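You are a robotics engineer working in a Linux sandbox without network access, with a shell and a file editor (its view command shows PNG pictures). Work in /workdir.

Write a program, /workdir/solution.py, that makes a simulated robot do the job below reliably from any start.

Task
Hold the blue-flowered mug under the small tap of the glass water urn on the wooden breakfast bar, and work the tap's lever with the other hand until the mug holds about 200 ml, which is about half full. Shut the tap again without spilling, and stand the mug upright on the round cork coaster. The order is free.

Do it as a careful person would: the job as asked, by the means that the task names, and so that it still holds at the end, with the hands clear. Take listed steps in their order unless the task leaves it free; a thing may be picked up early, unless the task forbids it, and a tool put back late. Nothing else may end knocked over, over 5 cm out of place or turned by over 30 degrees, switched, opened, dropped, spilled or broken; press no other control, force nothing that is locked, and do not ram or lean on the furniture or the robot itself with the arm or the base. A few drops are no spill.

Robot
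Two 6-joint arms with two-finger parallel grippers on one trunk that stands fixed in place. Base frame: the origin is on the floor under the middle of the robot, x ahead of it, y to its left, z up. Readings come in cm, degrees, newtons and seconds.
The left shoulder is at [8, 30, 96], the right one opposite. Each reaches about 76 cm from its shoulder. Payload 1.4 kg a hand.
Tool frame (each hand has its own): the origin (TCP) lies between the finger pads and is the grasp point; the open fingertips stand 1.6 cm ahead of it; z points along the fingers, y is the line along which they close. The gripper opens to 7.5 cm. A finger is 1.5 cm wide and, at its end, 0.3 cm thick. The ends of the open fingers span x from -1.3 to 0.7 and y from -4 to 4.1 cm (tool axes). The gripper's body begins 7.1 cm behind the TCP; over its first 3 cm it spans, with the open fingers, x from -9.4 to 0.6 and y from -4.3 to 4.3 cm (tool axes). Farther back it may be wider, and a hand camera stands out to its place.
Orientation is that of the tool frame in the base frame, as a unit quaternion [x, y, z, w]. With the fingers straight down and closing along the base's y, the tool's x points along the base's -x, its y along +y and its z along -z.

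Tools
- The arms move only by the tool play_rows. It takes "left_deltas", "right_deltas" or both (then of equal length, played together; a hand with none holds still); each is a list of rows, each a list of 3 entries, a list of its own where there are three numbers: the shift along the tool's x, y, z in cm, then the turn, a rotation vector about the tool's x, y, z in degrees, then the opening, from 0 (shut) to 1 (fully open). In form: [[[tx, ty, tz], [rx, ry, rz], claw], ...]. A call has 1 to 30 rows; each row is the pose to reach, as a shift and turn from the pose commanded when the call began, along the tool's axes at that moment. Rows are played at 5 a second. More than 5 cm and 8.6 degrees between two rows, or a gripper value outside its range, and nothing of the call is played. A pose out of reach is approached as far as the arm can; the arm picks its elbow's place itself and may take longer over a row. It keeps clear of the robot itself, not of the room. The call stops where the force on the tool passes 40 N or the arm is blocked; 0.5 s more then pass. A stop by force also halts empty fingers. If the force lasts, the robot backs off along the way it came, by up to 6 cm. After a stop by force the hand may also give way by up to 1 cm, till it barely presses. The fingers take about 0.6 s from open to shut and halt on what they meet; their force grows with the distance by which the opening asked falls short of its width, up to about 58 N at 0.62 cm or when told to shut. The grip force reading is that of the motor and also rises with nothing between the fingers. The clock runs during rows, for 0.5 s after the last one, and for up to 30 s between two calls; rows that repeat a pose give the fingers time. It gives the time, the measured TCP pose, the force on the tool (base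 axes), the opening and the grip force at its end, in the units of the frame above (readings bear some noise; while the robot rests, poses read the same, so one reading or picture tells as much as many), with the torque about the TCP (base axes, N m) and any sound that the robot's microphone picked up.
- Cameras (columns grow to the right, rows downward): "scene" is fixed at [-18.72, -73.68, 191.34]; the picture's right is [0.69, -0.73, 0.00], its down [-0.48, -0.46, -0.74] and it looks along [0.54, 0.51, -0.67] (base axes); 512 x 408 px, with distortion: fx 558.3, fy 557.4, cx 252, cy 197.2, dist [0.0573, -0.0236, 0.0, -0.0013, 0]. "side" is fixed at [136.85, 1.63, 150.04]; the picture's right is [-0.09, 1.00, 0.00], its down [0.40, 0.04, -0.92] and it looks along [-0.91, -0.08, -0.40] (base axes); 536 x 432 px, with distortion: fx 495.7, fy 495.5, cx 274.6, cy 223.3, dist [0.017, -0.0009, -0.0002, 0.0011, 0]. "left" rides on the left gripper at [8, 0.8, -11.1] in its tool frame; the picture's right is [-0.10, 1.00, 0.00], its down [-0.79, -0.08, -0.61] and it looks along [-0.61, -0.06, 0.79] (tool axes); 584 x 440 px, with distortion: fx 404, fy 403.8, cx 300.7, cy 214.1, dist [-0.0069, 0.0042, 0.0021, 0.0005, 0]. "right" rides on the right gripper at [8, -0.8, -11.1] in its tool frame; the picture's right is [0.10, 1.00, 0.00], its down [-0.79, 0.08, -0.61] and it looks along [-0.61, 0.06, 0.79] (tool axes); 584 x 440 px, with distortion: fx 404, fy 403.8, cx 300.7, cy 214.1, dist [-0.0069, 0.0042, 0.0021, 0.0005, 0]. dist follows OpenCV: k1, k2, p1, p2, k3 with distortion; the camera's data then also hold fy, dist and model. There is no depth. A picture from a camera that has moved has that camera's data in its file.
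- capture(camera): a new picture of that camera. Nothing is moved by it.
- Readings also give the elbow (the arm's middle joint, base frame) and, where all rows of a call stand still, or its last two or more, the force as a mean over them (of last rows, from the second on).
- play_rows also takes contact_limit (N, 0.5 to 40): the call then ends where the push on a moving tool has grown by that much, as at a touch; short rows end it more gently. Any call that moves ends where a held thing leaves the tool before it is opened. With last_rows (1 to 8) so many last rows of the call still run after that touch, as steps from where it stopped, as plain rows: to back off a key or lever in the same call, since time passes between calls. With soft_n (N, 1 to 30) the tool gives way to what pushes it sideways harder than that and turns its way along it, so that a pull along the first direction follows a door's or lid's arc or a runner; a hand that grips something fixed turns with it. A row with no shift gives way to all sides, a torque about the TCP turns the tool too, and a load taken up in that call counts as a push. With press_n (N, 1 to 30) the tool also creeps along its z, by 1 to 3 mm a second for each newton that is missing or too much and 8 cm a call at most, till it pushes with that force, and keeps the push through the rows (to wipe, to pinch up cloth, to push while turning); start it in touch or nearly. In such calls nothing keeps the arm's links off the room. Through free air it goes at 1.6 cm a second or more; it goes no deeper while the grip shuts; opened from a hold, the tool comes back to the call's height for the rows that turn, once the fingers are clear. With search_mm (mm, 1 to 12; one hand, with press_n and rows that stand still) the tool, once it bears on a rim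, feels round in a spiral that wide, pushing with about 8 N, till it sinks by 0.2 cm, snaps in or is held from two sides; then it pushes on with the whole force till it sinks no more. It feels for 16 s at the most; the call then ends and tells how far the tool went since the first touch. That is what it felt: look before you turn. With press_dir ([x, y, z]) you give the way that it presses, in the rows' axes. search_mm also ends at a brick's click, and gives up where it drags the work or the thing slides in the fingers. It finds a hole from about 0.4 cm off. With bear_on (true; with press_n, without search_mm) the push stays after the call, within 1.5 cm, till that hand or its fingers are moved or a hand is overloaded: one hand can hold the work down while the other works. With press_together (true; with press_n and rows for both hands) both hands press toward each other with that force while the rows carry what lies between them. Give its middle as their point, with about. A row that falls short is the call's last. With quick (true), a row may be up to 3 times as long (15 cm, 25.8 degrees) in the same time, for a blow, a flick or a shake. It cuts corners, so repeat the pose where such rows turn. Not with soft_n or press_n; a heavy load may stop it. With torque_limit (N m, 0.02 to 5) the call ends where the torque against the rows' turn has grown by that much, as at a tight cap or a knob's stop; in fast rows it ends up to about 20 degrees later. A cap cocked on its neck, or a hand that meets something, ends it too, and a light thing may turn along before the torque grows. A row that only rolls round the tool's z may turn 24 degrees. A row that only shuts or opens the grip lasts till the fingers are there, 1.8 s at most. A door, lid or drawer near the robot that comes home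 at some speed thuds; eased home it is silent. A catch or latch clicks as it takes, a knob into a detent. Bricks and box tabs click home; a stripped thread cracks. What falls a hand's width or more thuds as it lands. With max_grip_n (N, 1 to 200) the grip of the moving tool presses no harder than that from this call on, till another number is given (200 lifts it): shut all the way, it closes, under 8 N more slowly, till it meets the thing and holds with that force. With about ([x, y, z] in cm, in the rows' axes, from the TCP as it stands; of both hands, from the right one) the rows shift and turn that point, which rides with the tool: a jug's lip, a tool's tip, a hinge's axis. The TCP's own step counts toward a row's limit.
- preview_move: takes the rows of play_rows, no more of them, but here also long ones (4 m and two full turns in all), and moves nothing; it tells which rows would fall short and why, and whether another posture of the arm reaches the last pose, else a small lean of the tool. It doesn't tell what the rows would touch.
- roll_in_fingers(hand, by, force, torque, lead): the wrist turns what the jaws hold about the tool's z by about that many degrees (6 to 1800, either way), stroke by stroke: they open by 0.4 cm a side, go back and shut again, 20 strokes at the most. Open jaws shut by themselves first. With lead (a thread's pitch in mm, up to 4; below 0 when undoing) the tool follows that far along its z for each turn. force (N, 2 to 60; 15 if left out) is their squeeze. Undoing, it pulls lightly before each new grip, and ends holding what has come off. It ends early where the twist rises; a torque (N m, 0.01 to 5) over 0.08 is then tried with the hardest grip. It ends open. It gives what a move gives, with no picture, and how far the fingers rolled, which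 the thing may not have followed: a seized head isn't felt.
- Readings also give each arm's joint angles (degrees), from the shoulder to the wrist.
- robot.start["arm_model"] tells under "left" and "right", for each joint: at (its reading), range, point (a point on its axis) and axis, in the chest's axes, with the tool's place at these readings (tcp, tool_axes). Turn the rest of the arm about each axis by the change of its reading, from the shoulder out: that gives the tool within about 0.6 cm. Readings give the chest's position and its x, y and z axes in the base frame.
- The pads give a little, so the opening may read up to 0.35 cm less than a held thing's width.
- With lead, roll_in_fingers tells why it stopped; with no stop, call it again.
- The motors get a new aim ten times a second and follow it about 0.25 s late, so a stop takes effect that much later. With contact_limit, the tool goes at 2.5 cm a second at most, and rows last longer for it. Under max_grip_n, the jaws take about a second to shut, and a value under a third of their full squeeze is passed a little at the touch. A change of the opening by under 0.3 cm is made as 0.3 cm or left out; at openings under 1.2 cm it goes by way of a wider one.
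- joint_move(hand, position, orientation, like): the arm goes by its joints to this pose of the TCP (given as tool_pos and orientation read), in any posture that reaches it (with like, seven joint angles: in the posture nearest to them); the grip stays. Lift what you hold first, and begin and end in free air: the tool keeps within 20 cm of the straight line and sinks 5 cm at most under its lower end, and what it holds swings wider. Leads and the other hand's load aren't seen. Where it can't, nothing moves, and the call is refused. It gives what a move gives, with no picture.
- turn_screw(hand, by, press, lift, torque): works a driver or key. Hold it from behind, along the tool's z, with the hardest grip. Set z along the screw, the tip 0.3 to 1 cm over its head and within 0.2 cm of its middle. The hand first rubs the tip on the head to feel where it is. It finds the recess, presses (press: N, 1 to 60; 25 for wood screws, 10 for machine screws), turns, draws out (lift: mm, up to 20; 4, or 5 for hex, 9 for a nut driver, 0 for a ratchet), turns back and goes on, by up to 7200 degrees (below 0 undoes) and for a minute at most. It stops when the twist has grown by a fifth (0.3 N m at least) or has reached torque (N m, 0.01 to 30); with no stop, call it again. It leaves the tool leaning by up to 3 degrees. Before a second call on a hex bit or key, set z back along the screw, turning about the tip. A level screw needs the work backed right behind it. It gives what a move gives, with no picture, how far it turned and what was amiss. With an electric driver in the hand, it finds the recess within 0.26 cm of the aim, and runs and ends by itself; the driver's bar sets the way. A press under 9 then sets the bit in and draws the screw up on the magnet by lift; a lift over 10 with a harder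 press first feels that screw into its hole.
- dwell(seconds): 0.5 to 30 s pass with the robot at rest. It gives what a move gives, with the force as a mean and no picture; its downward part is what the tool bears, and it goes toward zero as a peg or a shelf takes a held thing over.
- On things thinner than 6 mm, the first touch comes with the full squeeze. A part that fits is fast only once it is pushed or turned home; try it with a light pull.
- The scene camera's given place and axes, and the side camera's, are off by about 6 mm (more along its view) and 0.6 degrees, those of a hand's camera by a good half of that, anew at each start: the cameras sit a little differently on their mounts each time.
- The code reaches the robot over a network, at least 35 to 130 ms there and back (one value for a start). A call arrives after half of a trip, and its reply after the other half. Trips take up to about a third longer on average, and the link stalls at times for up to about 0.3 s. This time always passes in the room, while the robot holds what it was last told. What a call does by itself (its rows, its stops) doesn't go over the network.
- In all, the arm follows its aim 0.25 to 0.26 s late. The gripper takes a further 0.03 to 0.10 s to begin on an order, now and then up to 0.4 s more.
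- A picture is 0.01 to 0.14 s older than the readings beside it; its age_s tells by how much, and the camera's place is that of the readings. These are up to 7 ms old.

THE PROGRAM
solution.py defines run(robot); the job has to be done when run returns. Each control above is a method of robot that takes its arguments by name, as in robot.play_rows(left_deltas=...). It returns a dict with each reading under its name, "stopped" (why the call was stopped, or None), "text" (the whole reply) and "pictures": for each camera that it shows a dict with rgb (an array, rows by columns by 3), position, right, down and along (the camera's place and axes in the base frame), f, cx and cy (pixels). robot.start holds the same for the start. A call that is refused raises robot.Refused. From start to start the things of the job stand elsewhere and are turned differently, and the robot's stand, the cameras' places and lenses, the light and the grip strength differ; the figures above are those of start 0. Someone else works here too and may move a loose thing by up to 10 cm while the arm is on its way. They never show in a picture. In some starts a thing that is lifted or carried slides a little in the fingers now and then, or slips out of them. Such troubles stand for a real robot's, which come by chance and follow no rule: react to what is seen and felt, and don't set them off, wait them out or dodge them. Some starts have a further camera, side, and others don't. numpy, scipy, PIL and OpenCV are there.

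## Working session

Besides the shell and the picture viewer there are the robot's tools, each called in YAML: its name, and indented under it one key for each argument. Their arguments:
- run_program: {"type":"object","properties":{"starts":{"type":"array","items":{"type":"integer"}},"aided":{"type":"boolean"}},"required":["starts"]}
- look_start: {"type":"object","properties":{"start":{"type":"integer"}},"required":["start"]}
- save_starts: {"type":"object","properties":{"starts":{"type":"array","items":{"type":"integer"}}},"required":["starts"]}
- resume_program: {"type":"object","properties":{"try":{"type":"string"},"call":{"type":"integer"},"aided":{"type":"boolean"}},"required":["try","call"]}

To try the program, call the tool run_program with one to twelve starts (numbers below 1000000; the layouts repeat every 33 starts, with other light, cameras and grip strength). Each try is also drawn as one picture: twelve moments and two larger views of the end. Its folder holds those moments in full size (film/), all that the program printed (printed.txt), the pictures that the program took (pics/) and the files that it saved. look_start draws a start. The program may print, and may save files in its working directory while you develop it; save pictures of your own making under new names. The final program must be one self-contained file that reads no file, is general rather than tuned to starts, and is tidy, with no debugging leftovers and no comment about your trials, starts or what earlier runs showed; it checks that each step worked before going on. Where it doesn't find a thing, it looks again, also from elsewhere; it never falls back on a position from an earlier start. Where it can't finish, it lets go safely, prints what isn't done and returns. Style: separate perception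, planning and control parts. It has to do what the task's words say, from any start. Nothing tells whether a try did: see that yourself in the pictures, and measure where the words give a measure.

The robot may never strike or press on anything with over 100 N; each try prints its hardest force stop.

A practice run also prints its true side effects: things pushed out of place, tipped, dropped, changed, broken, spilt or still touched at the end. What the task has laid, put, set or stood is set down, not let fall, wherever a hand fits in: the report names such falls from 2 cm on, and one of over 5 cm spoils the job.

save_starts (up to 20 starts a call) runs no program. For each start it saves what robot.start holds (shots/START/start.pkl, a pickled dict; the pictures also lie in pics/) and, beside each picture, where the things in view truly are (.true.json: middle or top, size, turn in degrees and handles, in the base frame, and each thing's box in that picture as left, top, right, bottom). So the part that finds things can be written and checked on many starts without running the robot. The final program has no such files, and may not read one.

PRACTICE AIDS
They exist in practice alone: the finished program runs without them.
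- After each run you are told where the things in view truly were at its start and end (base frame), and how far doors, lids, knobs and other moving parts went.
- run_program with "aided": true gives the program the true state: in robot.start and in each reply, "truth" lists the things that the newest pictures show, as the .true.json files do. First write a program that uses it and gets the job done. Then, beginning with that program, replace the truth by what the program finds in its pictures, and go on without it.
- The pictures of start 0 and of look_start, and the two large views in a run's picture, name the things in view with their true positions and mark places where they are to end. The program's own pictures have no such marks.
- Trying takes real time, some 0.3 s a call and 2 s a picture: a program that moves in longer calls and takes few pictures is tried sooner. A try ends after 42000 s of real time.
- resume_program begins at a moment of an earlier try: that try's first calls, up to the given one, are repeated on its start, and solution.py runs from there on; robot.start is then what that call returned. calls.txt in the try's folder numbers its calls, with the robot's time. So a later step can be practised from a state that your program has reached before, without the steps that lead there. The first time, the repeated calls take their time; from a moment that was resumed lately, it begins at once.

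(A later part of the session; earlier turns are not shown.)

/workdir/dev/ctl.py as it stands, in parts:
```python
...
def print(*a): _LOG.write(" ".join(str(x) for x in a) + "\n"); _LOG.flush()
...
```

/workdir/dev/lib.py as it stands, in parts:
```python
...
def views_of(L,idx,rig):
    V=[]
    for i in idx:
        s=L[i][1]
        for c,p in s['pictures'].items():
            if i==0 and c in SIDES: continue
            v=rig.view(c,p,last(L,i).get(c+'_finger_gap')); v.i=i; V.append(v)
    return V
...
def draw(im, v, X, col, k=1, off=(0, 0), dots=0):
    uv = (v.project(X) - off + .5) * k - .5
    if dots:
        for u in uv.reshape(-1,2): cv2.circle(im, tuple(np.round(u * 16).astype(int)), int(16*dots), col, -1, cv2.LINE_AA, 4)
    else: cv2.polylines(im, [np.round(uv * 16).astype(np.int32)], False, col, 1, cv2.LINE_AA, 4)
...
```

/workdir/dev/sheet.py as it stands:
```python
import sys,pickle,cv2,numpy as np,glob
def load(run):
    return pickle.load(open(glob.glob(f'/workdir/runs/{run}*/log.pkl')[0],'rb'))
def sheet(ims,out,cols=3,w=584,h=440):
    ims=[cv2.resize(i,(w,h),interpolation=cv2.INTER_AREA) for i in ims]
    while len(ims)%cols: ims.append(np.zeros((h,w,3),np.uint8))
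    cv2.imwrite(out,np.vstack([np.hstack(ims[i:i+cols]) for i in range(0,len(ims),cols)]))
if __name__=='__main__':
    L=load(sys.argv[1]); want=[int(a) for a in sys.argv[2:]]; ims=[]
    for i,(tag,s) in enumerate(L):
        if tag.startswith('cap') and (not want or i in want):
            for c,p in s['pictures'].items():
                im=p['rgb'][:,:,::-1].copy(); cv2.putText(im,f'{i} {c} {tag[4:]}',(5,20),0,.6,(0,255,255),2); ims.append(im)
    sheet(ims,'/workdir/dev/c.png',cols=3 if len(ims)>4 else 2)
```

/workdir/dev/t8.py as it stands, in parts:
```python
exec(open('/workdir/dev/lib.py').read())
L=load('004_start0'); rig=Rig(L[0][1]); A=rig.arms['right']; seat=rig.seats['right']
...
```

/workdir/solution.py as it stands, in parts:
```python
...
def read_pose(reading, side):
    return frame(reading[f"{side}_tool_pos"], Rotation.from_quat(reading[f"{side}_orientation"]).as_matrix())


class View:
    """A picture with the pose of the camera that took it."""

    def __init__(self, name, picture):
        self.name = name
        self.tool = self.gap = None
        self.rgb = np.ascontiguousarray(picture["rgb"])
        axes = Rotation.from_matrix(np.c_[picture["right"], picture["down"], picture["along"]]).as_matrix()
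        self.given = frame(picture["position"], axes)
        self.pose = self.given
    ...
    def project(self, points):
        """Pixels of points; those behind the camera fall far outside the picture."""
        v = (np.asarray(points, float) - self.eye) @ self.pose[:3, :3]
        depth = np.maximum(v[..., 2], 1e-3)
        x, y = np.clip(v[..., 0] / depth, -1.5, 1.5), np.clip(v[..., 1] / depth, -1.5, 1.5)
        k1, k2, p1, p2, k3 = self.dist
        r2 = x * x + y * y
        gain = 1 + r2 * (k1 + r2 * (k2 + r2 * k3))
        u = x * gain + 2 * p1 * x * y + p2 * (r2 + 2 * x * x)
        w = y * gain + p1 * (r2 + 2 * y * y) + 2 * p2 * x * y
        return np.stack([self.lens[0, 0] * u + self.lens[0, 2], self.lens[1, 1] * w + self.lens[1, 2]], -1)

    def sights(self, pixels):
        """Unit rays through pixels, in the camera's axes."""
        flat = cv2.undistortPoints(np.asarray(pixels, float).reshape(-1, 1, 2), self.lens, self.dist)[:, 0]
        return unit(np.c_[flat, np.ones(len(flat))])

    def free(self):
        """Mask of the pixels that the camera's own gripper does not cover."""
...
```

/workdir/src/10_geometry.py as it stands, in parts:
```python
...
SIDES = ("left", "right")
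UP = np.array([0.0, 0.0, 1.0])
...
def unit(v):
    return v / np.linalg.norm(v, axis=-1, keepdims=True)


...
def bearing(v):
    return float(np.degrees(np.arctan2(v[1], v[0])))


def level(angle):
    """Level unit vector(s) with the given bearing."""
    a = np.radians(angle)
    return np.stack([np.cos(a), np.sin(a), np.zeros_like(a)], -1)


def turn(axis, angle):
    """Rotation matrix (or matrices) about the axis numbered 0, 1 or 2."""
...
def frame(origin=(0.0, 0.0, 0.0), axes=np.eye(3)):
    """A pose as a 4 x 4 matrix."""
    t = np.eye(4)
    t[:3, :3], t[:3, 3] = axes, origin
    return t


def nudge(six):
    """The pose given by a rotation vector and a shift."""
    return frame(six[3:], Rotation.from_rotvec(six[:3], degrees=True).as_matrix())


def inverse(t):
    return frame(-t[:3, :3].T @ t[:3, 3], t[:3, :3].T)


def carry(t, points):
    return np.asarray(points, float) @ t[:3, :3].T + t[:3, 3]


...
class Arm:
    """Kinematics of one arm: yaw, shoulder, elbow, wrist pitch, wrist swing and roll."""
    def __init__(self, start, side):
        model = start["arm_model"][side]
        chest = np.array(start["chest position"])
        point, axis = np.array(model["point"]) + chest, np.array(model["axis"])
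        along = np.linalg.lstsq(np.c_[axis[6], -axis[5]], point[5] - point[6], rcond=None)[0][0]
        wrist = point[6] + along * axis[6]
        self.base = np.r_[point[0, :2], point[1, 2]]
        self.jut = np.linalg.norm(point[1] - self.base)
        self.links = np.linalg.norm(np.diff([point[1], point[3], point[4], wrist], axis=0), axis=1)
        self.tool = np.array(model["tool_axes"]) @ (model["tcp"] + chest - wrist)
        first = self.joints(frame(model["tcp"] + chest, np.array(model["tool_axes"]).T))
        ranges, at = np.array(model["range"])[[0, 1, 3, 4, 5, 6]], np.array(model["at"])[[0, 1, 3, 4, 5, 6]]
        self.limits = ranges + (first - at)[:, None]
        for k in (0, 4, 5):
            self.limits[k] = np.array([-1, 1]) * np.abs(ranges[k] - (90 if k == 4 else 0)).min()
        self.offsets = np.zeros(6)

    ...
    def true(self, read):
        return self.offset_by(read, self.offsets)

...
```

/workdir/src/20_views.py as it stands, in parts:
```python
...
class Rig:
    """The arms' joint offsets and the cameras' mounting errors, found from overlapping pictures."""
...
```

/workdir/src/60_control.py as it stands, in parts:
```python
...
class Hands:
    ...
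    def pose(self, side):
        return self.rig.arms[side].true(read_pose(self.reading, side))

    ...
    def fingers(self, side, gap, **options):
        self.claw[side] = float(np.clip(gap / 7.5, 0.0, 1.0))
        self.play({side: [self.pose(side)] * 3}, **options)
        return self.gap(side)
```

View /workdir/dev/c.png

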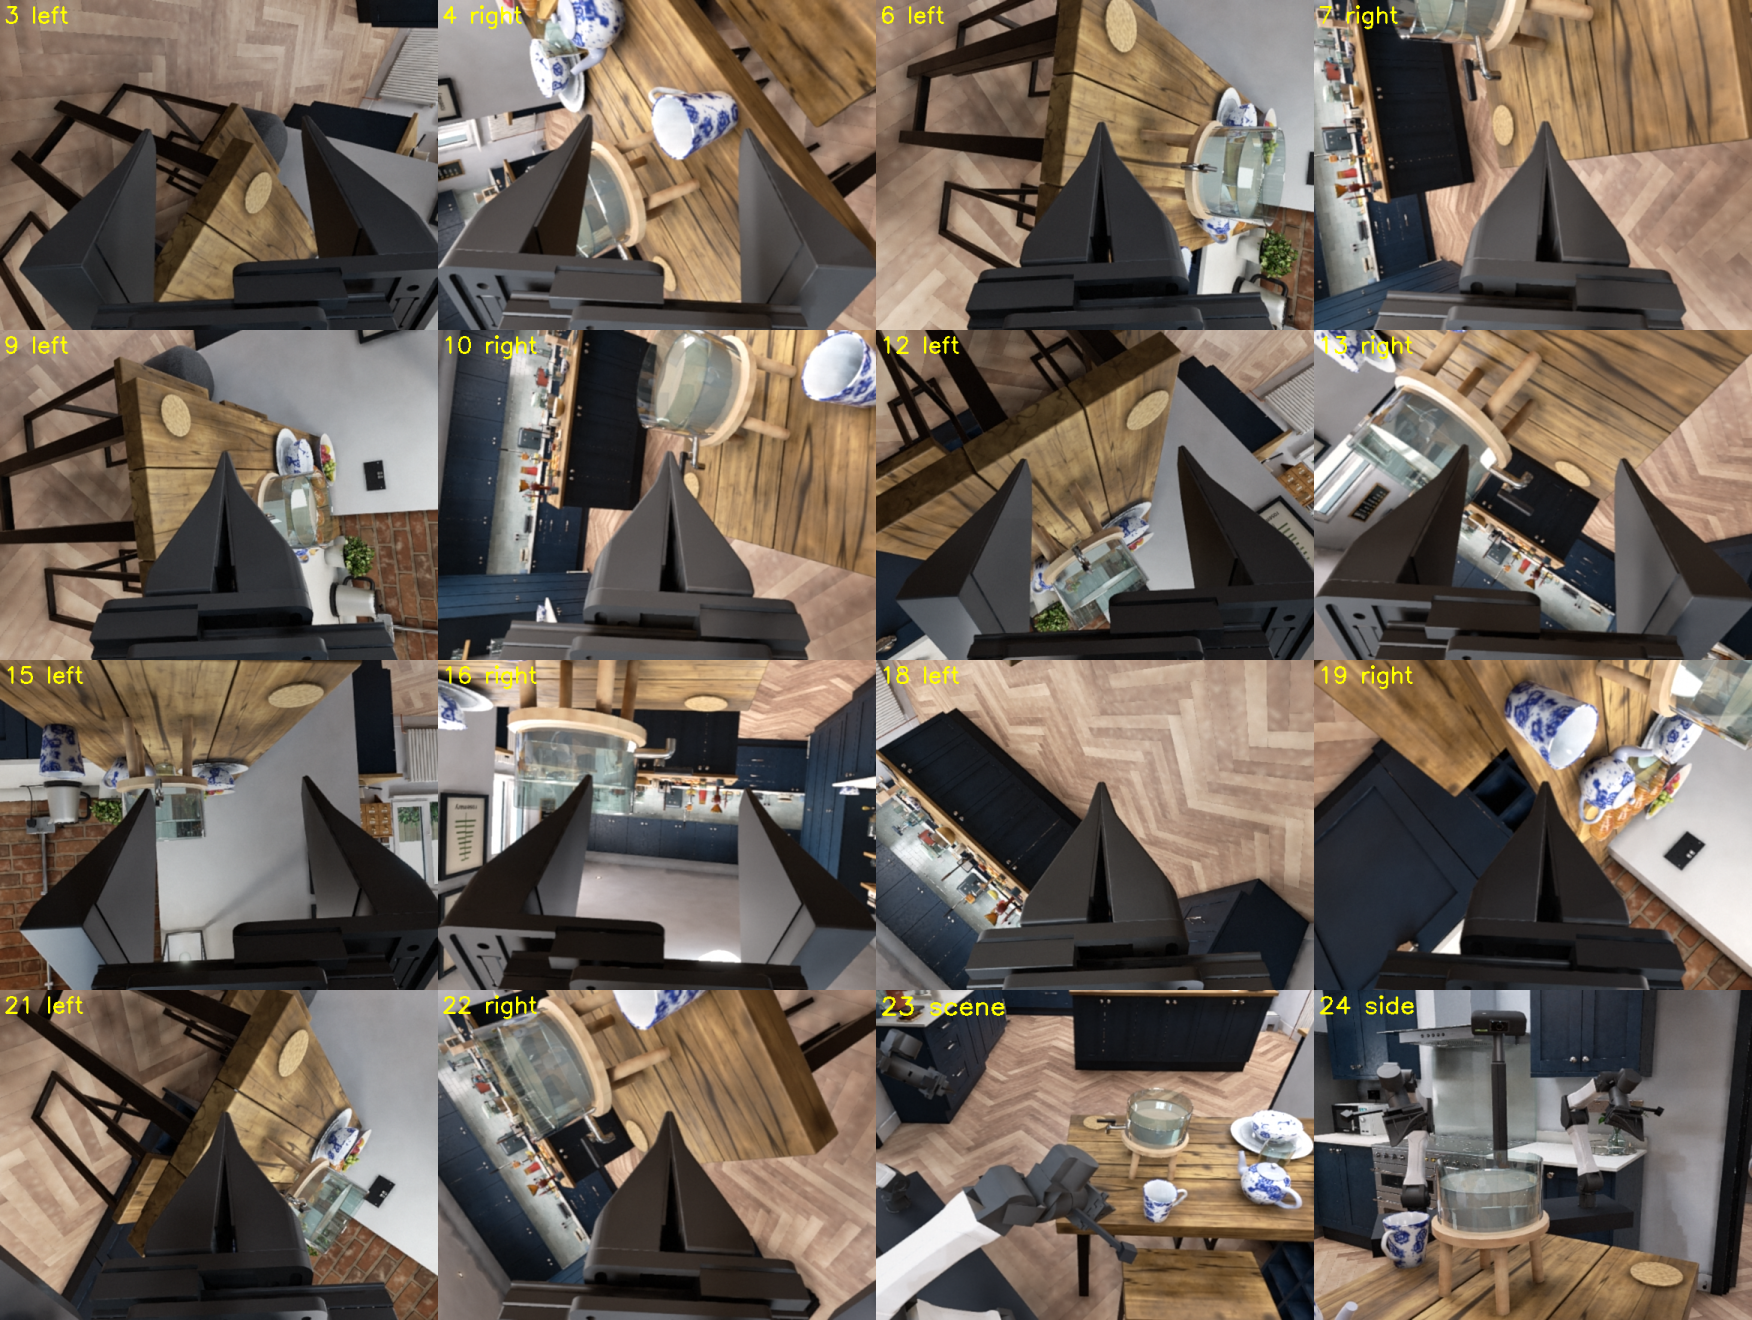

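```bash
cd /workdir; cat > dev/t9.py <<'E'
exec(open('/workdir/dev/lib.py').read())
import os
runs=[os.path.basename(r) for r in sorted(glob.glob('runs/00[56]_*'))]
D={}
for r in runs:
    L=load(r); rig=Rig(L[0][1]); V=views_of(L,[i for i in range(1,23) if L[i][1]['pictures']],rig)
    for s in SIDES:
        op=[v.rgb for v in V if v.name==s and v.gap>7]+[L[0][1]['pictures'][s]['rgb']]; sh=[v.rgb for v in V if v.name==s and v.gap<1]
        def edge(ims):
            E=[]
            for im in ims:
                g=np.log(im.astype(np.float32).mean(2)+15); gx=cv2.Sobel(g,cv2.CV_32F,1,0)/8; gy=cv2.Sobel(g,cv2.CV_32F,0,1)/8; m=np.hypot(gx,gy)
                E.append(np.dstack([gx,gy])/(m+.04)[...,None])
            return np.mean(E,0)
        D[r,s]=(edge(op),edge(sh))
pickle.dump(D,open('/tmp/fing.pkl','wb'))
ims=[]
for s in SIDES:
    a,b=D[runs[3],s]; im=np.dstack([np.linalg.norm(a,axis=2),np.linalg.norm(a,axis=2),np.linalg.norm(b,axis=2)])**2*255
    im=cv2.resize(im.clip(0,255).astype(np.uint8)[120:],None,fx=1.5,fy=1.5); ims.append(im)
cv2.imwrite('dev/c.png',np.hstack(ims))
# tip offsets relative to run 3
for s in SIDES:
    tips={'left':[(200,172),(411,153),(300,163)],'right':[(192,158),(415,177),(312,165)]}[s]; O=[]
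    for r in runs:
        o=[]
        for k,(u,w) in enumerate(tips):
            ref=D[runs[3],s][k//2][w-20:w+50,u-30:u+30]; im=D[r,s][k//2][w-45:w+75,u-55:u+55]
            m=cv2.matchTemplate(im.astype(np.float32),ref.astype(np.float32),cv2.TM_CCORR); m=cv2.resize(m,None,fx=5,fy=5,interpolation=cv2.INTER_CUBIC); y,x=np.unravel_index(m.argmax(),m.shape); o+=[(x-2)/5-25,(y-2)/5-25]
        O.append(o)
    O=np.array(O); print(s,O.mean(0),O.std(0),'width sd',(O[:,2]-O[:,0]).std(),np.ptp(O[:,2]-O[:,0]))
    D['mean',s]=O
pickle.dump(D,open('/tmp/fing.pkl','wb'))
E
python3 dev/t9.py
```

```text
left [3.12 6.33 9.22 3.82 6.29 5.72] [5.81 4.88 6.18 5.29 6.04 5.05] width sd 5.230360089579557 21.0
right [  9.57  -7.96   5.32 -10.83   7.75  -8.35] [5.82 6.18 4.85 5.95 4.24 4.97] width sd 6.844766857485602 24.999999999999996
```

View /workdir/dev/c.png

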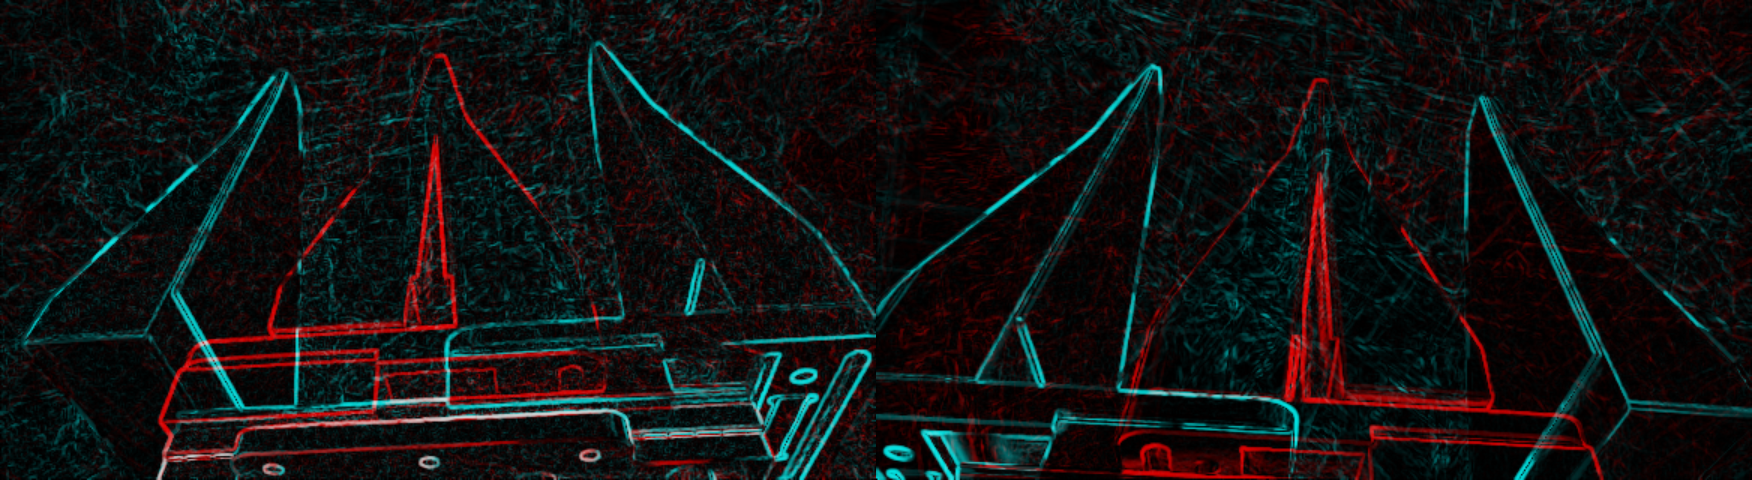

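```bash
cd /workdir; cat > src/20_views.py <<'E'


# =====================================================================
# Perception: pictures and outlines
# =====================================================================

def read_pose(reading, side):
    return frame(reading[f"{side}_tool_pos"], Rotation.from_quat(reading[f"{side}_orientation"]).as_matrix())


def sample(image, pixels):
    """Interpolated values of an image at an array of pixels."""
    return ndimage.map_coordinates(image, [pixels[..., 1], pixels[..., 0]], order=1, mode="nearest")


def gripper_hulls(gap):
    """Corners of convex parts that cover the fingers and the gripper's body, in the tool frame."""
    finger = np.array([(0.7, 0, 1.6), (-1.3, 0, 1.6), (0.7, 0.4, 1.6), (-1.3, 0.4, 1.6),
                       (0.7, 0, -7.0), (-7.0, 0, -7.0), (0.7, 2.9, -7.0), (0.7, 2.8, -4.5)]) + (0, gap / 2, 0)
    body = np.array(list(itertools.product((-9.4, 0.6), (-4.6, 4.6), (-6.9, -9.0))))
    return [finger, finger * (1, -1, 1), body]


class View:
    """A picture with the pose of the camera that took it."""

    def __init__(self, name, picture):
        self.name = name
        self.tool = self.gap = None
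        self.rgb = np.ascontiguousarray(picture["rgb"])
        axes = Rotation.from_matrix(np.c_[picture["right"], picture["down"], picture["along"]]).as_matrix()
        self.given = self.pose = frame(picture["position"], axes)
        self.lens = np.array([[picture["f"], 0, picture["cx"]], [0, picture.get("fy", picture["f"]), picture["cy"]], [0, 0, 1]])
        self.dist = np.array(picture.get("dist", np.zeros(5)), float)
        self.free = np.zeros(self.rgb.shape[:2], np.uint8)
        self.free[2:-2, 2:-2] = 1
        logs = np.log(cv2.GaussianBlur(self.rgb.astype(np.float32), (0, 0), 0.7) + 20)
        self.light = logs.mean(2)
        self.cool = logs[..., 2] - logs[..., 0]

    @property
    def eye(self):
        return self.pose[:3, 3]

    def project(self, points):
        """Pixels of points; those behind the camera fall far outside the picture."""
        v = (np.asarray(points, float) - self.eye) @ self.pose[:3, :3]
        depth = np.maximum(v[..., 2], 1e-3)
        x, y = np.clip(v[..., 0] / depth, -1.5, 1.5), np.clip(v[..., 1] / depth, -1.5, 1.5)
        k1, k2, p1, p2, k3 = self.dist
        r2 = np.minimum(x * x + y * y, 1.5)
        gain = 1 + r2 * (k1 + r2 * (k2 + r2 * k3))
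        u = x * gain + 2 * p1 * x * y + p2 * (r2 + 2 * x * x)
        w = y * gain + p1 * (r2 + 2 * y * y) + 2 * p2 * x * y
        return np.stack([self.lens[0, 0] * u + self.lens[0, 2], self.lens[1, 1] * w + self.lens[1, 2]], -1)

    def sights(self, pixels):
        """Unit rays through pixels, in the camera's axes."""
        flat = cv2.undistortPoints(np.asarray(pixels, float).reshape(-1, 1, 2), self.lens, self.dist)[:, 0]
        return unit(np.c_[flat, np.ones(len(flat))])

    def shows(self, pixels):
        """Which pixels lie in the picture and are not covered."""
        u, w = (np.clip(np.rint(pixels[..., k]), 0, self.free.shape[1 - k] - 1).astype(int) for k in (0, 1))
        return self.free[w, u] > 0

    def cover(self, corners, margin=3):
        """Marks what a convex body hides."""
        hull = cv2.convexHull(np.rint(self.project(corners)).astype(np.int32))
        cv2.fillConvexPoly(self.free, hull, 0)
        cv2.polylines(self.free, [hull], True, 0, 2 * margin)


@dataclass
class Edges:
    """Points on an outline, its direction there, the way out of the thing, and which points can be seen."""
    points: np.ndarray
    along: np.ndarray
    out: np.ndarray
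    seen: np.ndarray

    @staticmethod
    def join(parts):
        return Edges(*(np.concatenate([getattr(p, name) for p in parts]) for name in ("points", "along", "out", "seen")))

    @staticmethod
    def line(a, b, out, count, seen=True):
        a, b = np.asarray(a, float), np.asarray(b, float)
        points = a + (b - a) * ((np.arange(count) + 0.5) / count)[:, None]
        return Edges(points, np.tile(unit(b - a), (count, 1)), np.tile(out, (count, 1)), np.full(count, seen))

    @staticmethod
    def ring(radius, height, bearings):
        out = level(bearings)
        return Edges(radius * out + height * UP, level(bearings + 90), out, np.ones(len(out), bool))

    def moved(self, pose):
        return Edges(carry(pose, self.points), self.along @ pose[:3, :3].T, self.out @ pose[:3, :3].T, self.seen)


def edge_profiles(view, edges, contrast, reach):
    """Pixels, outward normals and the edge strength along those normals, in steps of half a pixel."""
    pixels = view.project(edges.points)
    along = view.project(edges.points + 0.02 * edges.along) - pixels
    normals = unit(np.c_[along[:, 1], -along[:, 0]] + 1e-9)
    normals *= np.where(((view.project(edges.points + 0.02 * edges.out) - pixels) * normals).sum(1) < 0, -1, 1)[:, None]
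    steps = np.arange(-reach - 1, reach + 1.25, 0.5)
    spots = pixels[:, None] + steps[:, None] * normals[:, None]
    sideways = normals[:, None, ::-1] * (1, -1)

    def drop(image):
        values = (sample(image, spots - sideways) + sample(image, spots + sideways)) / 2
        return values[:, :-4] - values[:, 4:]

    return pixels, normals, steps[2:-2], contrast(drop(view.light), drop(view.cool))


def fit_outline(views, outline, contrast, start, spread, reaches=(1.2, 0.7, 0.4, 0.2, 0.15), masked=True):
    """Adjusts parameters till outline(parameters, view) lies on edges in the pictures.

    contrast(light, cool) rates an edge from the drops of the two channels on the way out; 1 is a clear edge.
    The reaches are search widths in cm. Returns the parameters, the share of the
    visible outline that lies on an edge, and the number of visible outline points.
    """
    start, spread = np.asarray(start, float), np.asarray(spread, float)
    x, share, count = start.copy(), 0.0, 0
    for reach in reaches:
        slopes, gaps, weights, scales = [], [], [], []
        for view in views:
            edges = outline(x, view)
            seen = edges.seen & (view.shows(view.project(edges.points)) | (not masked))
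            if seen.sum() < 4:
                continue
            per_cm = view.lens[0, 0] / np.linalg.norm(edges.points[seen].mean(0) - view.eye)
            wide = int(np.clip(np.ceil(reach * per_cm), 3, 40))
            pixels, normals, steps, strength = edge_profiles(view, edges, contrast, wide)
            rating = np.sqrt(np.clip(strength, 0, 4)) * np.exp(-0.5 * (steps / wide) ** 2)
            best = rating.argmax(1)
            near = np.clip(strength, 0, None) ** 2 * (np.abs(steps - steps[best, None]) <= 1.5) + 1e-9
            moves = [view.project(outline(x + 1e-3 * d, view).points) - pixels for d in np.diag(spread)]
            slopes.append(np.stack([(m * normals).sum(1) for m in moves], 1)[seen] * 1e3)
            gaps.append(((near * steps).sum(1) / near.sum(1))[seen])
            weights.append(np.clip(strength[np.arange(len(best)), best], 0, 1)[seen])
            scales.append(np.full(seen.sum(), max(0.25 * wide, 0.06 * per_cm, 1.0)))
        if not slopes:
            return x, 0.0, 0
        slopes, gaps, weights, scales = map(np.concatenate, (slopes, gaps, weights, scales))
        step = np.zeros(len(x))
        for widen in (3, 2, 1, 1, 1):
            w = weights / (1 + ((gaps - slopes @ step) / (scales * widen)) ** 2) ** 2 / (2 * scales) ** 2
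            step = np.linalg.solve((slopes.T * w) @ slopes + np.eye(len(x)), slopes.T @ (w * gaps) - (x - start) / spread)
        x = x + step * spread
        share, count = float(np.mean(weights * (np.abs(gaps - slopes @ step) < 1.5 * scales))), len(gaps)
    return x, share, count
E
cat > src/25_rig.py <<'E'


# =====================================================================
# Perception: self-calibration
# =====================================================================

FINGER_BACK = np.array([(0.6, 0.0, 1.55), (0.6, 0.3, 1.55), (0.6, 0.65, 0.0), (0.6, 1.3, -1.7), (0.6, 2.1, -3.6)])
FINGER_EDGE = np.array([(0.3, 0.0, 1.55), (-1.3, 0.0, 0.8), (-2.4, 0.0, -1.0), (-4.0, 0.0, -3.5)])


def finger_outline(gap):
    """The fingers' outline as the hand's own camera sees it, in the tool frame."""
    parts = [Edges.line(a, b, (0, 1, 0.5), 8) for a, b in zip(FINGER_BACK[1:], FINGER_BACK[2:])]
    parts += [Edges.line(a, b, (0, -1, 0), 8, seen=gap > 6) for a, b in zip(FINGER_EDGE, FINGER_EDGE[1:])]
    parts.append(Edges.line(FINGER_BACK[0], FINGER_BACK[1], (0, 0, 1), 3))
    finger = Edges.join(parts).moved(frame((0, gap / 2, 0)))
    return Edges.join([finger, finger.moved(np.diag([1.0, -1.0, 1.0, 1.0]))])


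def matched_sights(views):
    """Rays to the same spots in pairs of views, as (first view, second view, rays, rays)."""
    sift = cv2.SIFT_create(1800, contrastThreshold=0.015, enable_precise_upscale=True)
    found = []
    for view in views:
        mask = cv2.erode(view.free, np.ones((15, 15), np.uint8))
        spots, codes = sift.detectAndCompute(cv2.cvtColor(view.rgb, cv2.COLOR_RGB2GRAY), mask)
        found.append((view.sights([s.pt for s in spots]), np.sqrt(codes / codes.sum(1, keepdims=True)))
                     if len(spots) > 20 else None)
    pairs = []
    for a, b in itertools.combinations([k for k, f in enumerate(found) if f], 2):
        alike = found[a][1] @ found[b][1].T
        best = alike.argmax(1)
        gaps = np.sqrt(np.maximum(2 - 2 * np.partition(alike, -2, axis=1)[:, -2:], 0))
        keep = (gaps[:, 1] < 0.78 * gaps[:, 0]) & (alike.argmax(0)[best] == np.arange(len(best)))
        first, second = found[a][0][keep], found[b][0][best[keep]]
        if len(first) < 12:
            continue
        _, agree = cv2.findEssentialMat(first[:, :2] / first[:, 2:], second[:, :2] / second[:, 2:], np.eye(3),
                                        cv2.RANSAC, 0.999, 0.003)
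        if agree is not None and agree.sum() >= 11:
            pick = np.flatnonzero(agree)
            pick = pick[np.linspace(0, len(pick) - 1, min(len(pick), 80)).astype(int)]
            pairs.append((a, b, first[pick], second[pick]))
    return pairs


class Rig:
    """The arms' joint offsets and the cameras' mounting errors, found from the robot's own pictures."""

    JOINT_SPREAD = (0.8, 0.5, 0.6, 3.0, 3.0, 4.0)
    HAND_SPREAD = (0.25, 0.25, 0.25, 0.2, 0.2, 0.4)
    FIXED_SPREAD = (0.4, 0.4, 0.4, 0.4, 0.4, 0.7)

    def __init__(self, start):
        self.arms = {side: Arm(start, side) for side in SIDES}
        self.mounts = {name: np.zeros(6) for name in start["pictures"]}
        self.seats = {side: inverse(read_pose(start, side)) @ View(side, start["pictures"][side]).given for side in SIDES}

    def camera(self, side):
        """The pose of a hand's camera in its tool frame."""
        return self.seats[side] @ nudge(self.mounts[side])

    def view(self, name, picture, gap=None):
        view = View(name, picture)
        if name in SIDES:
            view.tool, view.gap = view.given @ inverse(self.seats[name]), gap
        self.place(view)
        if name in SIDES:
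            for part in gripper_hulls(gap):
                view.cover(carry(self.arms[name].true(view.tool), part), 6)
        return view

    def place(self, view):
        if view.tool is None:
            view.pose = view.given @ nudge(self.mounts[view.name])
        else:
            view.pose = self.arms[view.name].true(view.tool) @ self.camera(view.name)
        return view

    def see_fingers(self, side, views):
        """How far a hand's camera is shifted on its mount, from where it sees the fingers."""
        def outline(shift, view):
            edges = finger_outline(7.5 if view.gap > 6 else 0.0)
            return edges.moved(view.pose @ inverse(self.seats[side] @ frame(shift)))

        shift, share, _ = fit_outline([v for v in views if v.name == side], outline, lambda light, cool: -light / 0.25,
                                      np.zeros(3), self.HAND_SPREAD[3:], (0.8, 0.6, 0.4, 0.2, 0.1), masked=False)
        return shift if share > 0.25 else None

    def calibrate(self, views, pairs):
        """Fits the errors; returns how many matched spots of each hand's camera agree with the fit."""
        names = list(self.mounts)
        spread = np.concatenate([self.JOINT_SPREAD] * 2 + [self.HAND_SPREAD if n in SIDES else self.FIXED_SPREAD for n in names])
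        a, b = (np.concatenate([[p[k]] * len(p[2]) for p in pairs]) for k in (0, 1))
        first, second = (np.vstack([p[k] for p in pairs]) for k in (2, 3))
        shifts = {side: self.see_fingers(side, views) for side in SIDES}
        tips = {side: carry(inverse(self.seats[side] @ frame(shift)), (0, 0, 0))
                for side, shift in shifts.items() if shift is not None}

        def misses(x):
            x = x.reshape(-1, 6)
            for side, offsets in zip(SIDES, x):
                self.arms[side].offsets = offsets
            self.mounts = dict(zip(names, x[2:]))
            poses = np.array([self.place(view).pose for view in views])
            ra, rb = np.einsum("nij,nj->ni", poses[a, :3, :3], first), np.einsum("nij,nj->ni", poses[b, :3, :3], second)
            line = unit(poses[b, :3, 3] - poses[a, :3, 3])
            ca, cb = np.cross(line, ra), np.cross(line, rb)
            return 400 * (ca * rb).sum(1) / np.sqrt((ca * ca + cb * cb).sum(1) + 1e-6)

        def cost(x, scale):
            e = misses(x) / scale
            seen = [(inverse(self.camera(side))[:3, 3] - tip) / 0.03 for side, tip in tips.items()]
            return np.concatenate([0.3 * np.sign(e) * np.sqrt(np.log1p(e * e)), x / spread, *seen])

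        x = np.zeros(len(spread))
        for scale in (16, 5, 1.5):
            x = least_squares(cost, x, args=(scale,), x_scale=spread, max_nfev=12).x
        self.miss = np.abs(misses(x))
        good = self.miss < 2
        of = np.array([view.name for view in views])
        return {side: int((good & (of[a] == side) & (of[b] == side)).sum()) for side in SIDES}
E
cat > dev/t10.py <<'E'
exec(open('/workdir/dev/lib.py').read())
import os
runs=[os.path.basename(r) for r in sorted(glob.glob('runs/00[56]_*'))]
C=[]
for r in runs:
    L=load(r); rig=Rig(L[0][1]); V=views_of(L,[i for i in range(1,23) if L[i][1]['pictures']],rig)
    for s in SIDES:
        W=[v for v in V if v.name==s]
        for v in W: v.seat=rig.seats[s]; v.shift=np.zeros(3); v.rgb=v.rgb if len(C)<2 else None
        C.append((rig,s,W))
def setp(p):
    FINGER_BACK[:2,2]=p[0]; FINGER_EDGE[0,2]=p[0]; FINGER_BACK[1:,1]=p[1:5]; FINGER_EDGE[:,0]=p[5:9]; FINGER_BACK[2:,0]=p[9]; FINGER_BACK[:2,0]=p[10]
p=np.r_[1.55,FINGER_BACK[1:,1],FINGER_EDGE[:,0],.6,.6]
con=lambda light,cool:-light/.25
def ol(p,v):
    setp(p); return finger_outline(7.5 if v.gap>6 else 0.).moved(v.pose@inverse(v.seat@frame(v.shift)))
for it in range(5):
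    S=[]
    for rig,s,W in C:
        x,sh,n=fit_outline(W,lambda x,v:finger_outline(7.5 if v.gap>6 else 0.).moved(v.pose@inverse(v.seat@frame(x))),con,np.zeros(3),(.2,.2,.4),(0.8,0.6,0.4,0.2,0.1),masked=False); S.append(np.r_[x,sh])
    S=np.array(S); m=S[:,:3].mean(0)*[0,1,0]
    print(S[::2].mean(0),S[1::2].mean(0),S.std(0),S[:,3].min())
    for (rig,s,W),x in zip(C,S):
        for v in W: v.shift=x[:3]-m
    p,sh,n=fit_outline([v for _,_,W in C[:24] for v in W],ol,con,p,[.01]+[.3]*4+[.5]*4+[.1,.1],(.5,.25,.12),masked=False); setp(p); print(p,sh)
ims=[]
for v in C[0][2][:2]+C[1][2][:2]:
    im=cv2.resize(v.rgb[130:370,120:500,::-1].copy(),None,fx=2,fy=2); e=ol(p,v); draw(im,v,e.points[e.seen],(0,255,0),2,(120,130),dots=1.5); ims.append(im)
sheet(ims,'dev/c.png',2,760,480)
E
time python3 dev/t10.py
```

```text
[ 0.02 -0.27  0.18  0.54] [-0.01 -0.34  0.21  0.5 ] [0.21 0.19 0.35 0.04] 0.4238158166408539
[ 1.55  0.18  0.35  0.72  1.56 -0.57 -1.33 -2.59 -4.1   0.78  0.62] 0.7948631048202515
[0.02 0.06 0.1  0.84] [-0.03 -0.03  0.2   0.8 ] [0.21 0.19 0.42 0.05] 0.6383062601089478
[ 1.54  0.18  0.36  0.73  1.57 -0.58 -1.32 -2.58 -4.11  0.79  0.63] 0.8260110020637512
[0.02 0.04 0.09 0.84] [-0.03 -0.04  0.2   0.8 ] [0.21 0.19 0.42 0.05] 0.6407293081283569
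[ 1.53  0.18  0.36  0.72  1.57 -0.58 -1.31 -2.58 -4.11  0.79  0.64] 0.826176643371582
[0.02 0.04 0.09 0.84] [-0.03 -0.04  0.19  0.8 ] [0.21 0.19 0.42 0.05] 0.6389648914337158
[ 1.52  0.18  0.36  0.72  1.57 -0.59 -1.3  -2.58 -4.1   0.79  0.64] 0.8262572288513184
[0.02 0.04 0.08 0.84] [-0.03 -0.04  0.19  0.8 ] [0.21 0.19 0.42 0.05] 0.6389832496643066
[ 1.51  0.18  0.36  0.72  1.56 -0.59 -1.3  -2.57 -4.1   0.8   0.65] 0.8265398740768433
real	0m29.246s
user	0m28.765s
sys	0m0.658s
```

View /workdir/dev/c.png

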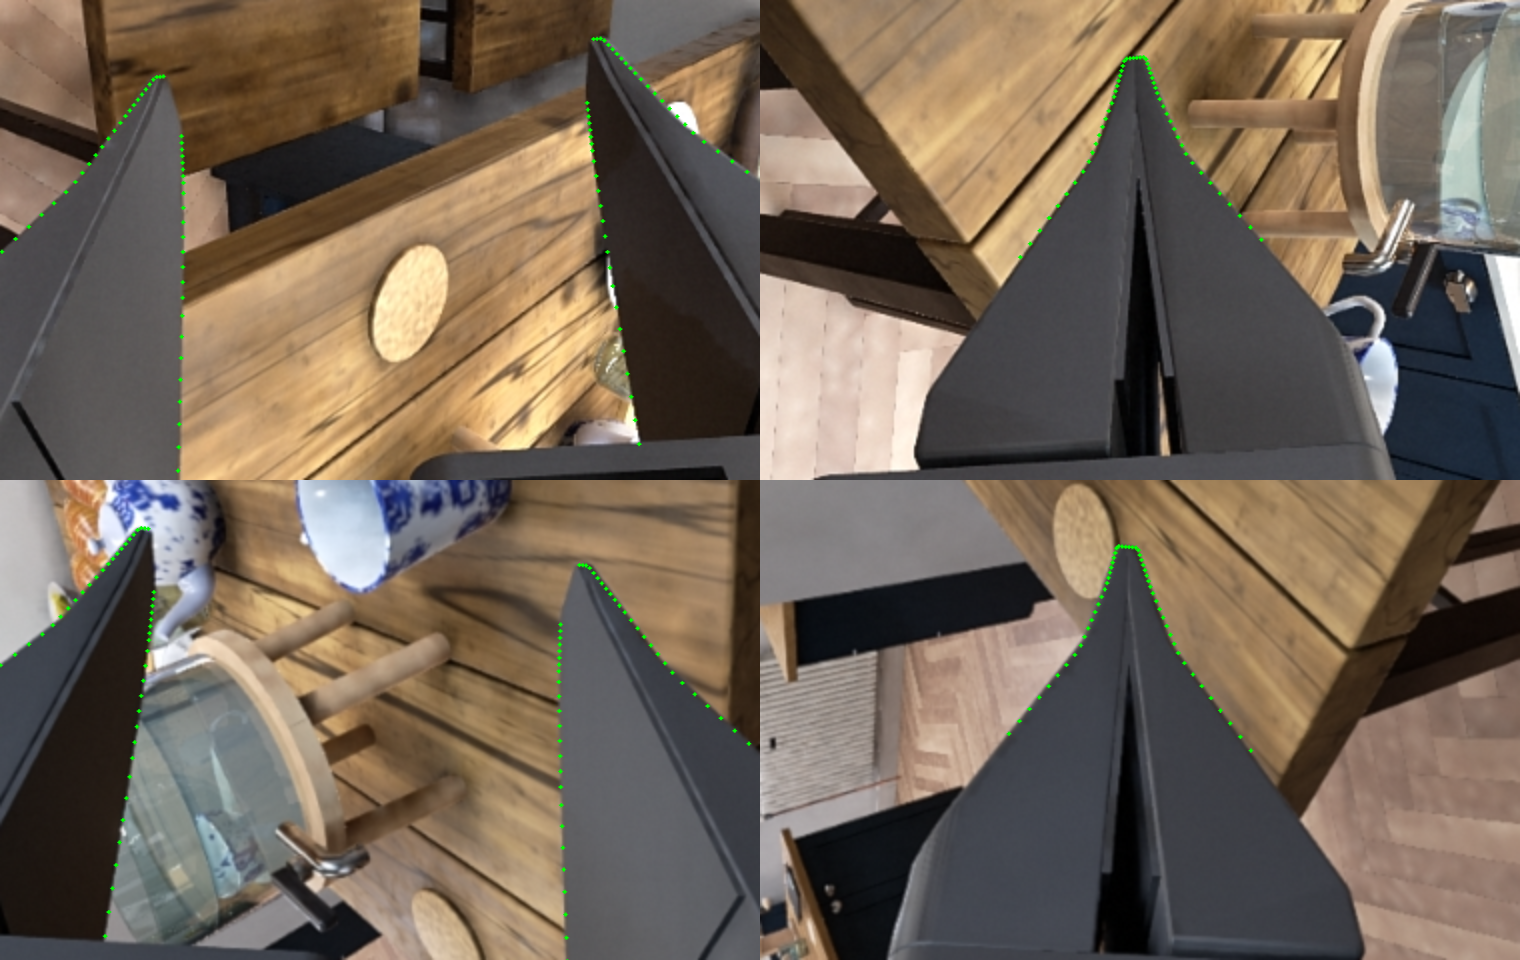

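```bash
cd /workdir; python3 - <<'E'
import re
s=open('src/25_rig.py').read()
s=re.sub(r'FINGER_BACK = .*\nFINGER_EDGE = .*\n','FINGER_BACK = np.array([(0.65, 0.0, 1.52), (0.65, 0.18, 1.52), (0.8, 0.36, 0.0), (0.8, 0.72, -1.7), (0.8, 1.56, -3.6)])\nFINGER_EDGE = np.array([(-0.6, 0.0, 1.52), (-1.3, 0.0, 0.8), (-2.57, 0.0, -1.0), (-4.1, 0.0, -3.5)])\n',s)
open('src/25_rig.py','w').write(s)
s=open('src/20_views.py').read()
s=s.replace('''    finger = np.array([(0.7, 0, 1.6), (-1.3, 0, 1.6), (0.7, 0.4, 1.6), (-1.3, 0.4, 1.6),
                       (0.7, 0, -7.0), (-7.0, 0, -7.0), (0.7, 2.9, -7.0), (0.7, 2.8, -4.5)]) + (0, gap / 2, 0)
''','''    finger = np.array([(0.7, 0, 1.6), (-0.7, 0, 1.6), (0.7, 0.2, 1.6), (-2.6, 0, -1.0), (0.8, 0, -7.0),
                       (-6.3, 0, -7.0), (0.8, 2.6, -7.0), (0.8, 2.4, -5.6)]) + (0, gap / 2, 0)
''')
open('src/20_views.py','w').write(s)
E
cat >> dev/lib.py <<'E'
import os
def calibrated(name, upto=23, redo=False):
    L=load(name); rig=Rig(L[0][1]); f=f'/workdir/dev/cache/{name}.pkl'; os.makedirs('/workdir/dev/cache',exist_ok=True)
    idx=[i for i in range(min(upto,len(L))) if L[i][1]['pictures']]
    if redo or not os.path.exists(f):
        V=views_of(L,idx,rig); pairs=pickle.load(open(f,'rb'))[2] if os.path.exists(f) else matched_sights(V); rig.n=rig.calibrate(V,pairs)
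        pickle.dump(({s:rig.arms[s].offsets for s in SIDES},rig.mounts,pairs),open(f,'wb'))
    off,rig.mounts,rig.pairs=pickle.load(open(f,'rb'))
    for s in SIDES: rig.arms[s].offsets=off[s]
    return L,rig,views_of(L,idx,rig)
def runs(pat): return [os.path.basename(r) for r in sorted(glob.glob('/workdir/runs/'+pat))]
def truth_urn(T):
    if 'water filter urn tap' in T:
        t=T['water filter urn tap']; p=np.array(t['pivot']); d=bearing(np.array(t['handles'][0])-p)-t['now']; d=round(d/45)*45
    elif 'water filter urn' in T:
        t=T['water filter urn']; d=t['yaw']-90; p=np.array(t['centre'])+10*level(d)
    else: return None
    return frame((p[0],p[1],95),turn(2,float(d)))
E
cat > dev/t11.py <<'E'
exec(open('/workdir/dev/lib.py').read())
for r in runs('00[56]_*')[int(sys.argv[1])::2]:
    t=time.process_time(); L,rig,V=calibrated(r,redo=True); print(r,rig.n,np.median(rig.miss).round(2),*[rig.arms[s].offsets.round(1) for s in SIDES],round(time.process_time()-t))
E
export OMP_NUM_THREADS=1 OPENBLAS_NUM_THREADS=1; (python3 dev/t11.py 0 & python3 dev/t11.py 1; wait) | sort
```

```text
005_start33 {'left': 1079, 'right': 934} 0.46 [-0.5  0.4 -0.3  0.2  3.5  3.1] [ 0.4 -0.1 -0.  -3.2  1.2  6.5] 9
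005_start34 {'left': 929, 'right': 971} 0.5 [-0.   0.5  0.2  2.2  0.2  0.7] [-0.5  0.2  0.  -0.5  1.5  4.1] 9
005_start35 {'left': 997, 'right': 815} 0.49 [ 0.4  0.4  0.1  0.  -1.7 -3.3] [-1.   0.  -0.1 -1.4  3.6 -0.5] 8
005_start36 {'left': 709, 'right': 1040} 0.45 [-0.1  0.4  0.3  2.1  1.7  2.5] [ 0.4  0.1  0.  -0.6  0.2 -4.1] 10
005_start37 {'left': 911, 'right': 1051} 0.44 [-0.3  0.3  0.  -0.2 -0.2  0.3] [ 0.   0.5  0.1  1.9 -0.3  0.9] 9
005_start38 {'left': 998, 'right': 947} 0.41 [-0.3  0.2  0.  -2.1 -0.1  0.4] [-0.2  0.5  0.1 -1.1  0.2 -2.3] 9
005_start39 {'left': 834, 'right': 1054} 0.51 [ 0.1  0.5  0.2  2.5 -2.1 -1.7] [-0.5  0.5  0.1  3.1  1.1 -6.6] 10
005_start40 {'left': 945, 'right': 1188} 0.41 [-0.7  0.1  0.   0.5  1.6  1.2] [ 0.5  0.4 -0.   1.9 -1.1  1.4] 8
005_start41 {'left': 1146, 'right': 886} 0.52 [-0.8  0.2 -0.2  1.9  2.4 -0.9] [ 0.1 -0.2 -0.1 -1.7 -0.3  2.4] 10
005_start42 {'left': 1011, 'right': 897} 0.42 [-0.5 -0.2 -0.3 -0.4  1.7  3.4] [-0.6  0.6  0.2  1.8  1.3  4.3] 7
005_start43 {'left': 894, 'right': 1140} 0.42 [-0.4  0.1 -0.  -2.1  0.7  2.1] [ 0.1  0.2  0.1  1.7 -0.6  0.4] 8
005_start44 {'left': 921, 'right': 1000} 0.55 [-0.4  0.3  0.   2.4  2.   1.3] [ 0.2  0.6 -0.   4.9 -0.8 -0.4] 8
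006_start45 {'left': 854, 'right': 986} 0.46 [-0.3  0.6  0.3  3.3  0.8  0.4] [ 0.6 -0.  -0.1 -0.1 -1.7  1.5] 9
006_start46 {'left': 931, 'right': 1040} 0.47 [-0.8 -0.  -0.1 -1.2  1.  -1.1] [-0.1  0.3  0.1  3.8 -1.3 -3.6] 8
006_start47 {'left': 822, 'right': 938} 0.45 [ 0.8  0.5  0.   0.7 -1.  -3.2] [ 0.7  0.3  0.1 -2.6 -0.3 -2.2] 9
006_start49 {'left': 923, 'right': 993} 0.42 [-0.3  0.6  0.2  1.4  1.3 -0.5] [-0.3  0.2 -0.2  1.4  1.6  2.2] 7
006_start50 {'left': 1019, 'right': 891} 0.48 [ 0.1  0.3  0.  -1.3 -0.5 -0.9] [-0.1  0.5  0.  -1.6  1.   0.4] 8
006_start51 {'left': 1074, 'right': 789} 0.5 [ 1.1  0.3  0.   0.7 -2.2 -2.1] [ 0.8  0.1 -0.3 -0.3 -0.9  1.3] 9
006_start52 {'left': 1163, 'right': 741} 0.41 [ 0.2  0.2 -0.1  0.7 -0.2  4.8] [ 0.5  0.1 -0.  -3.3  0.1  2.6] 8
006_start56 {'left': 843, 'right': 825} 0.45 [-0.2  0.2  0.1  1.5 -1.4  2.2] [ 0.5  0.7  0.   5.9 -1.2 -2. ] 8
006_start60 {'left': 782, 'right': 670} 0.44 [ 0.6  0.1 -0.   1.6 -2.8  1.9] [ 0.5  0.1 -0.  -1.5 -0.2  2. ] 8
006_start62 {'left': 846, 'right': 1040} 0.46 [-0.9  0.5  0.3  2.9  2.1  0.3] [-0.1  0.8  0.2  5.2 -0.8 -2.2] 9
006_start63 {'left': 1005, 'right': 815} 0.5 [-0.4  0.3  0.1 -3.8  0.9  0.1] [-0.1  0.3  0.1  3.9  1.3 -4.6] 8
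006_start64 {'left': 922, 'right': 1045} 0.54 [ 1.1  0.4 -0.1 -0.7 -2.7  0.9] [-0.4  0.2  0.  -2.6  2.6 -3.1] 8
```

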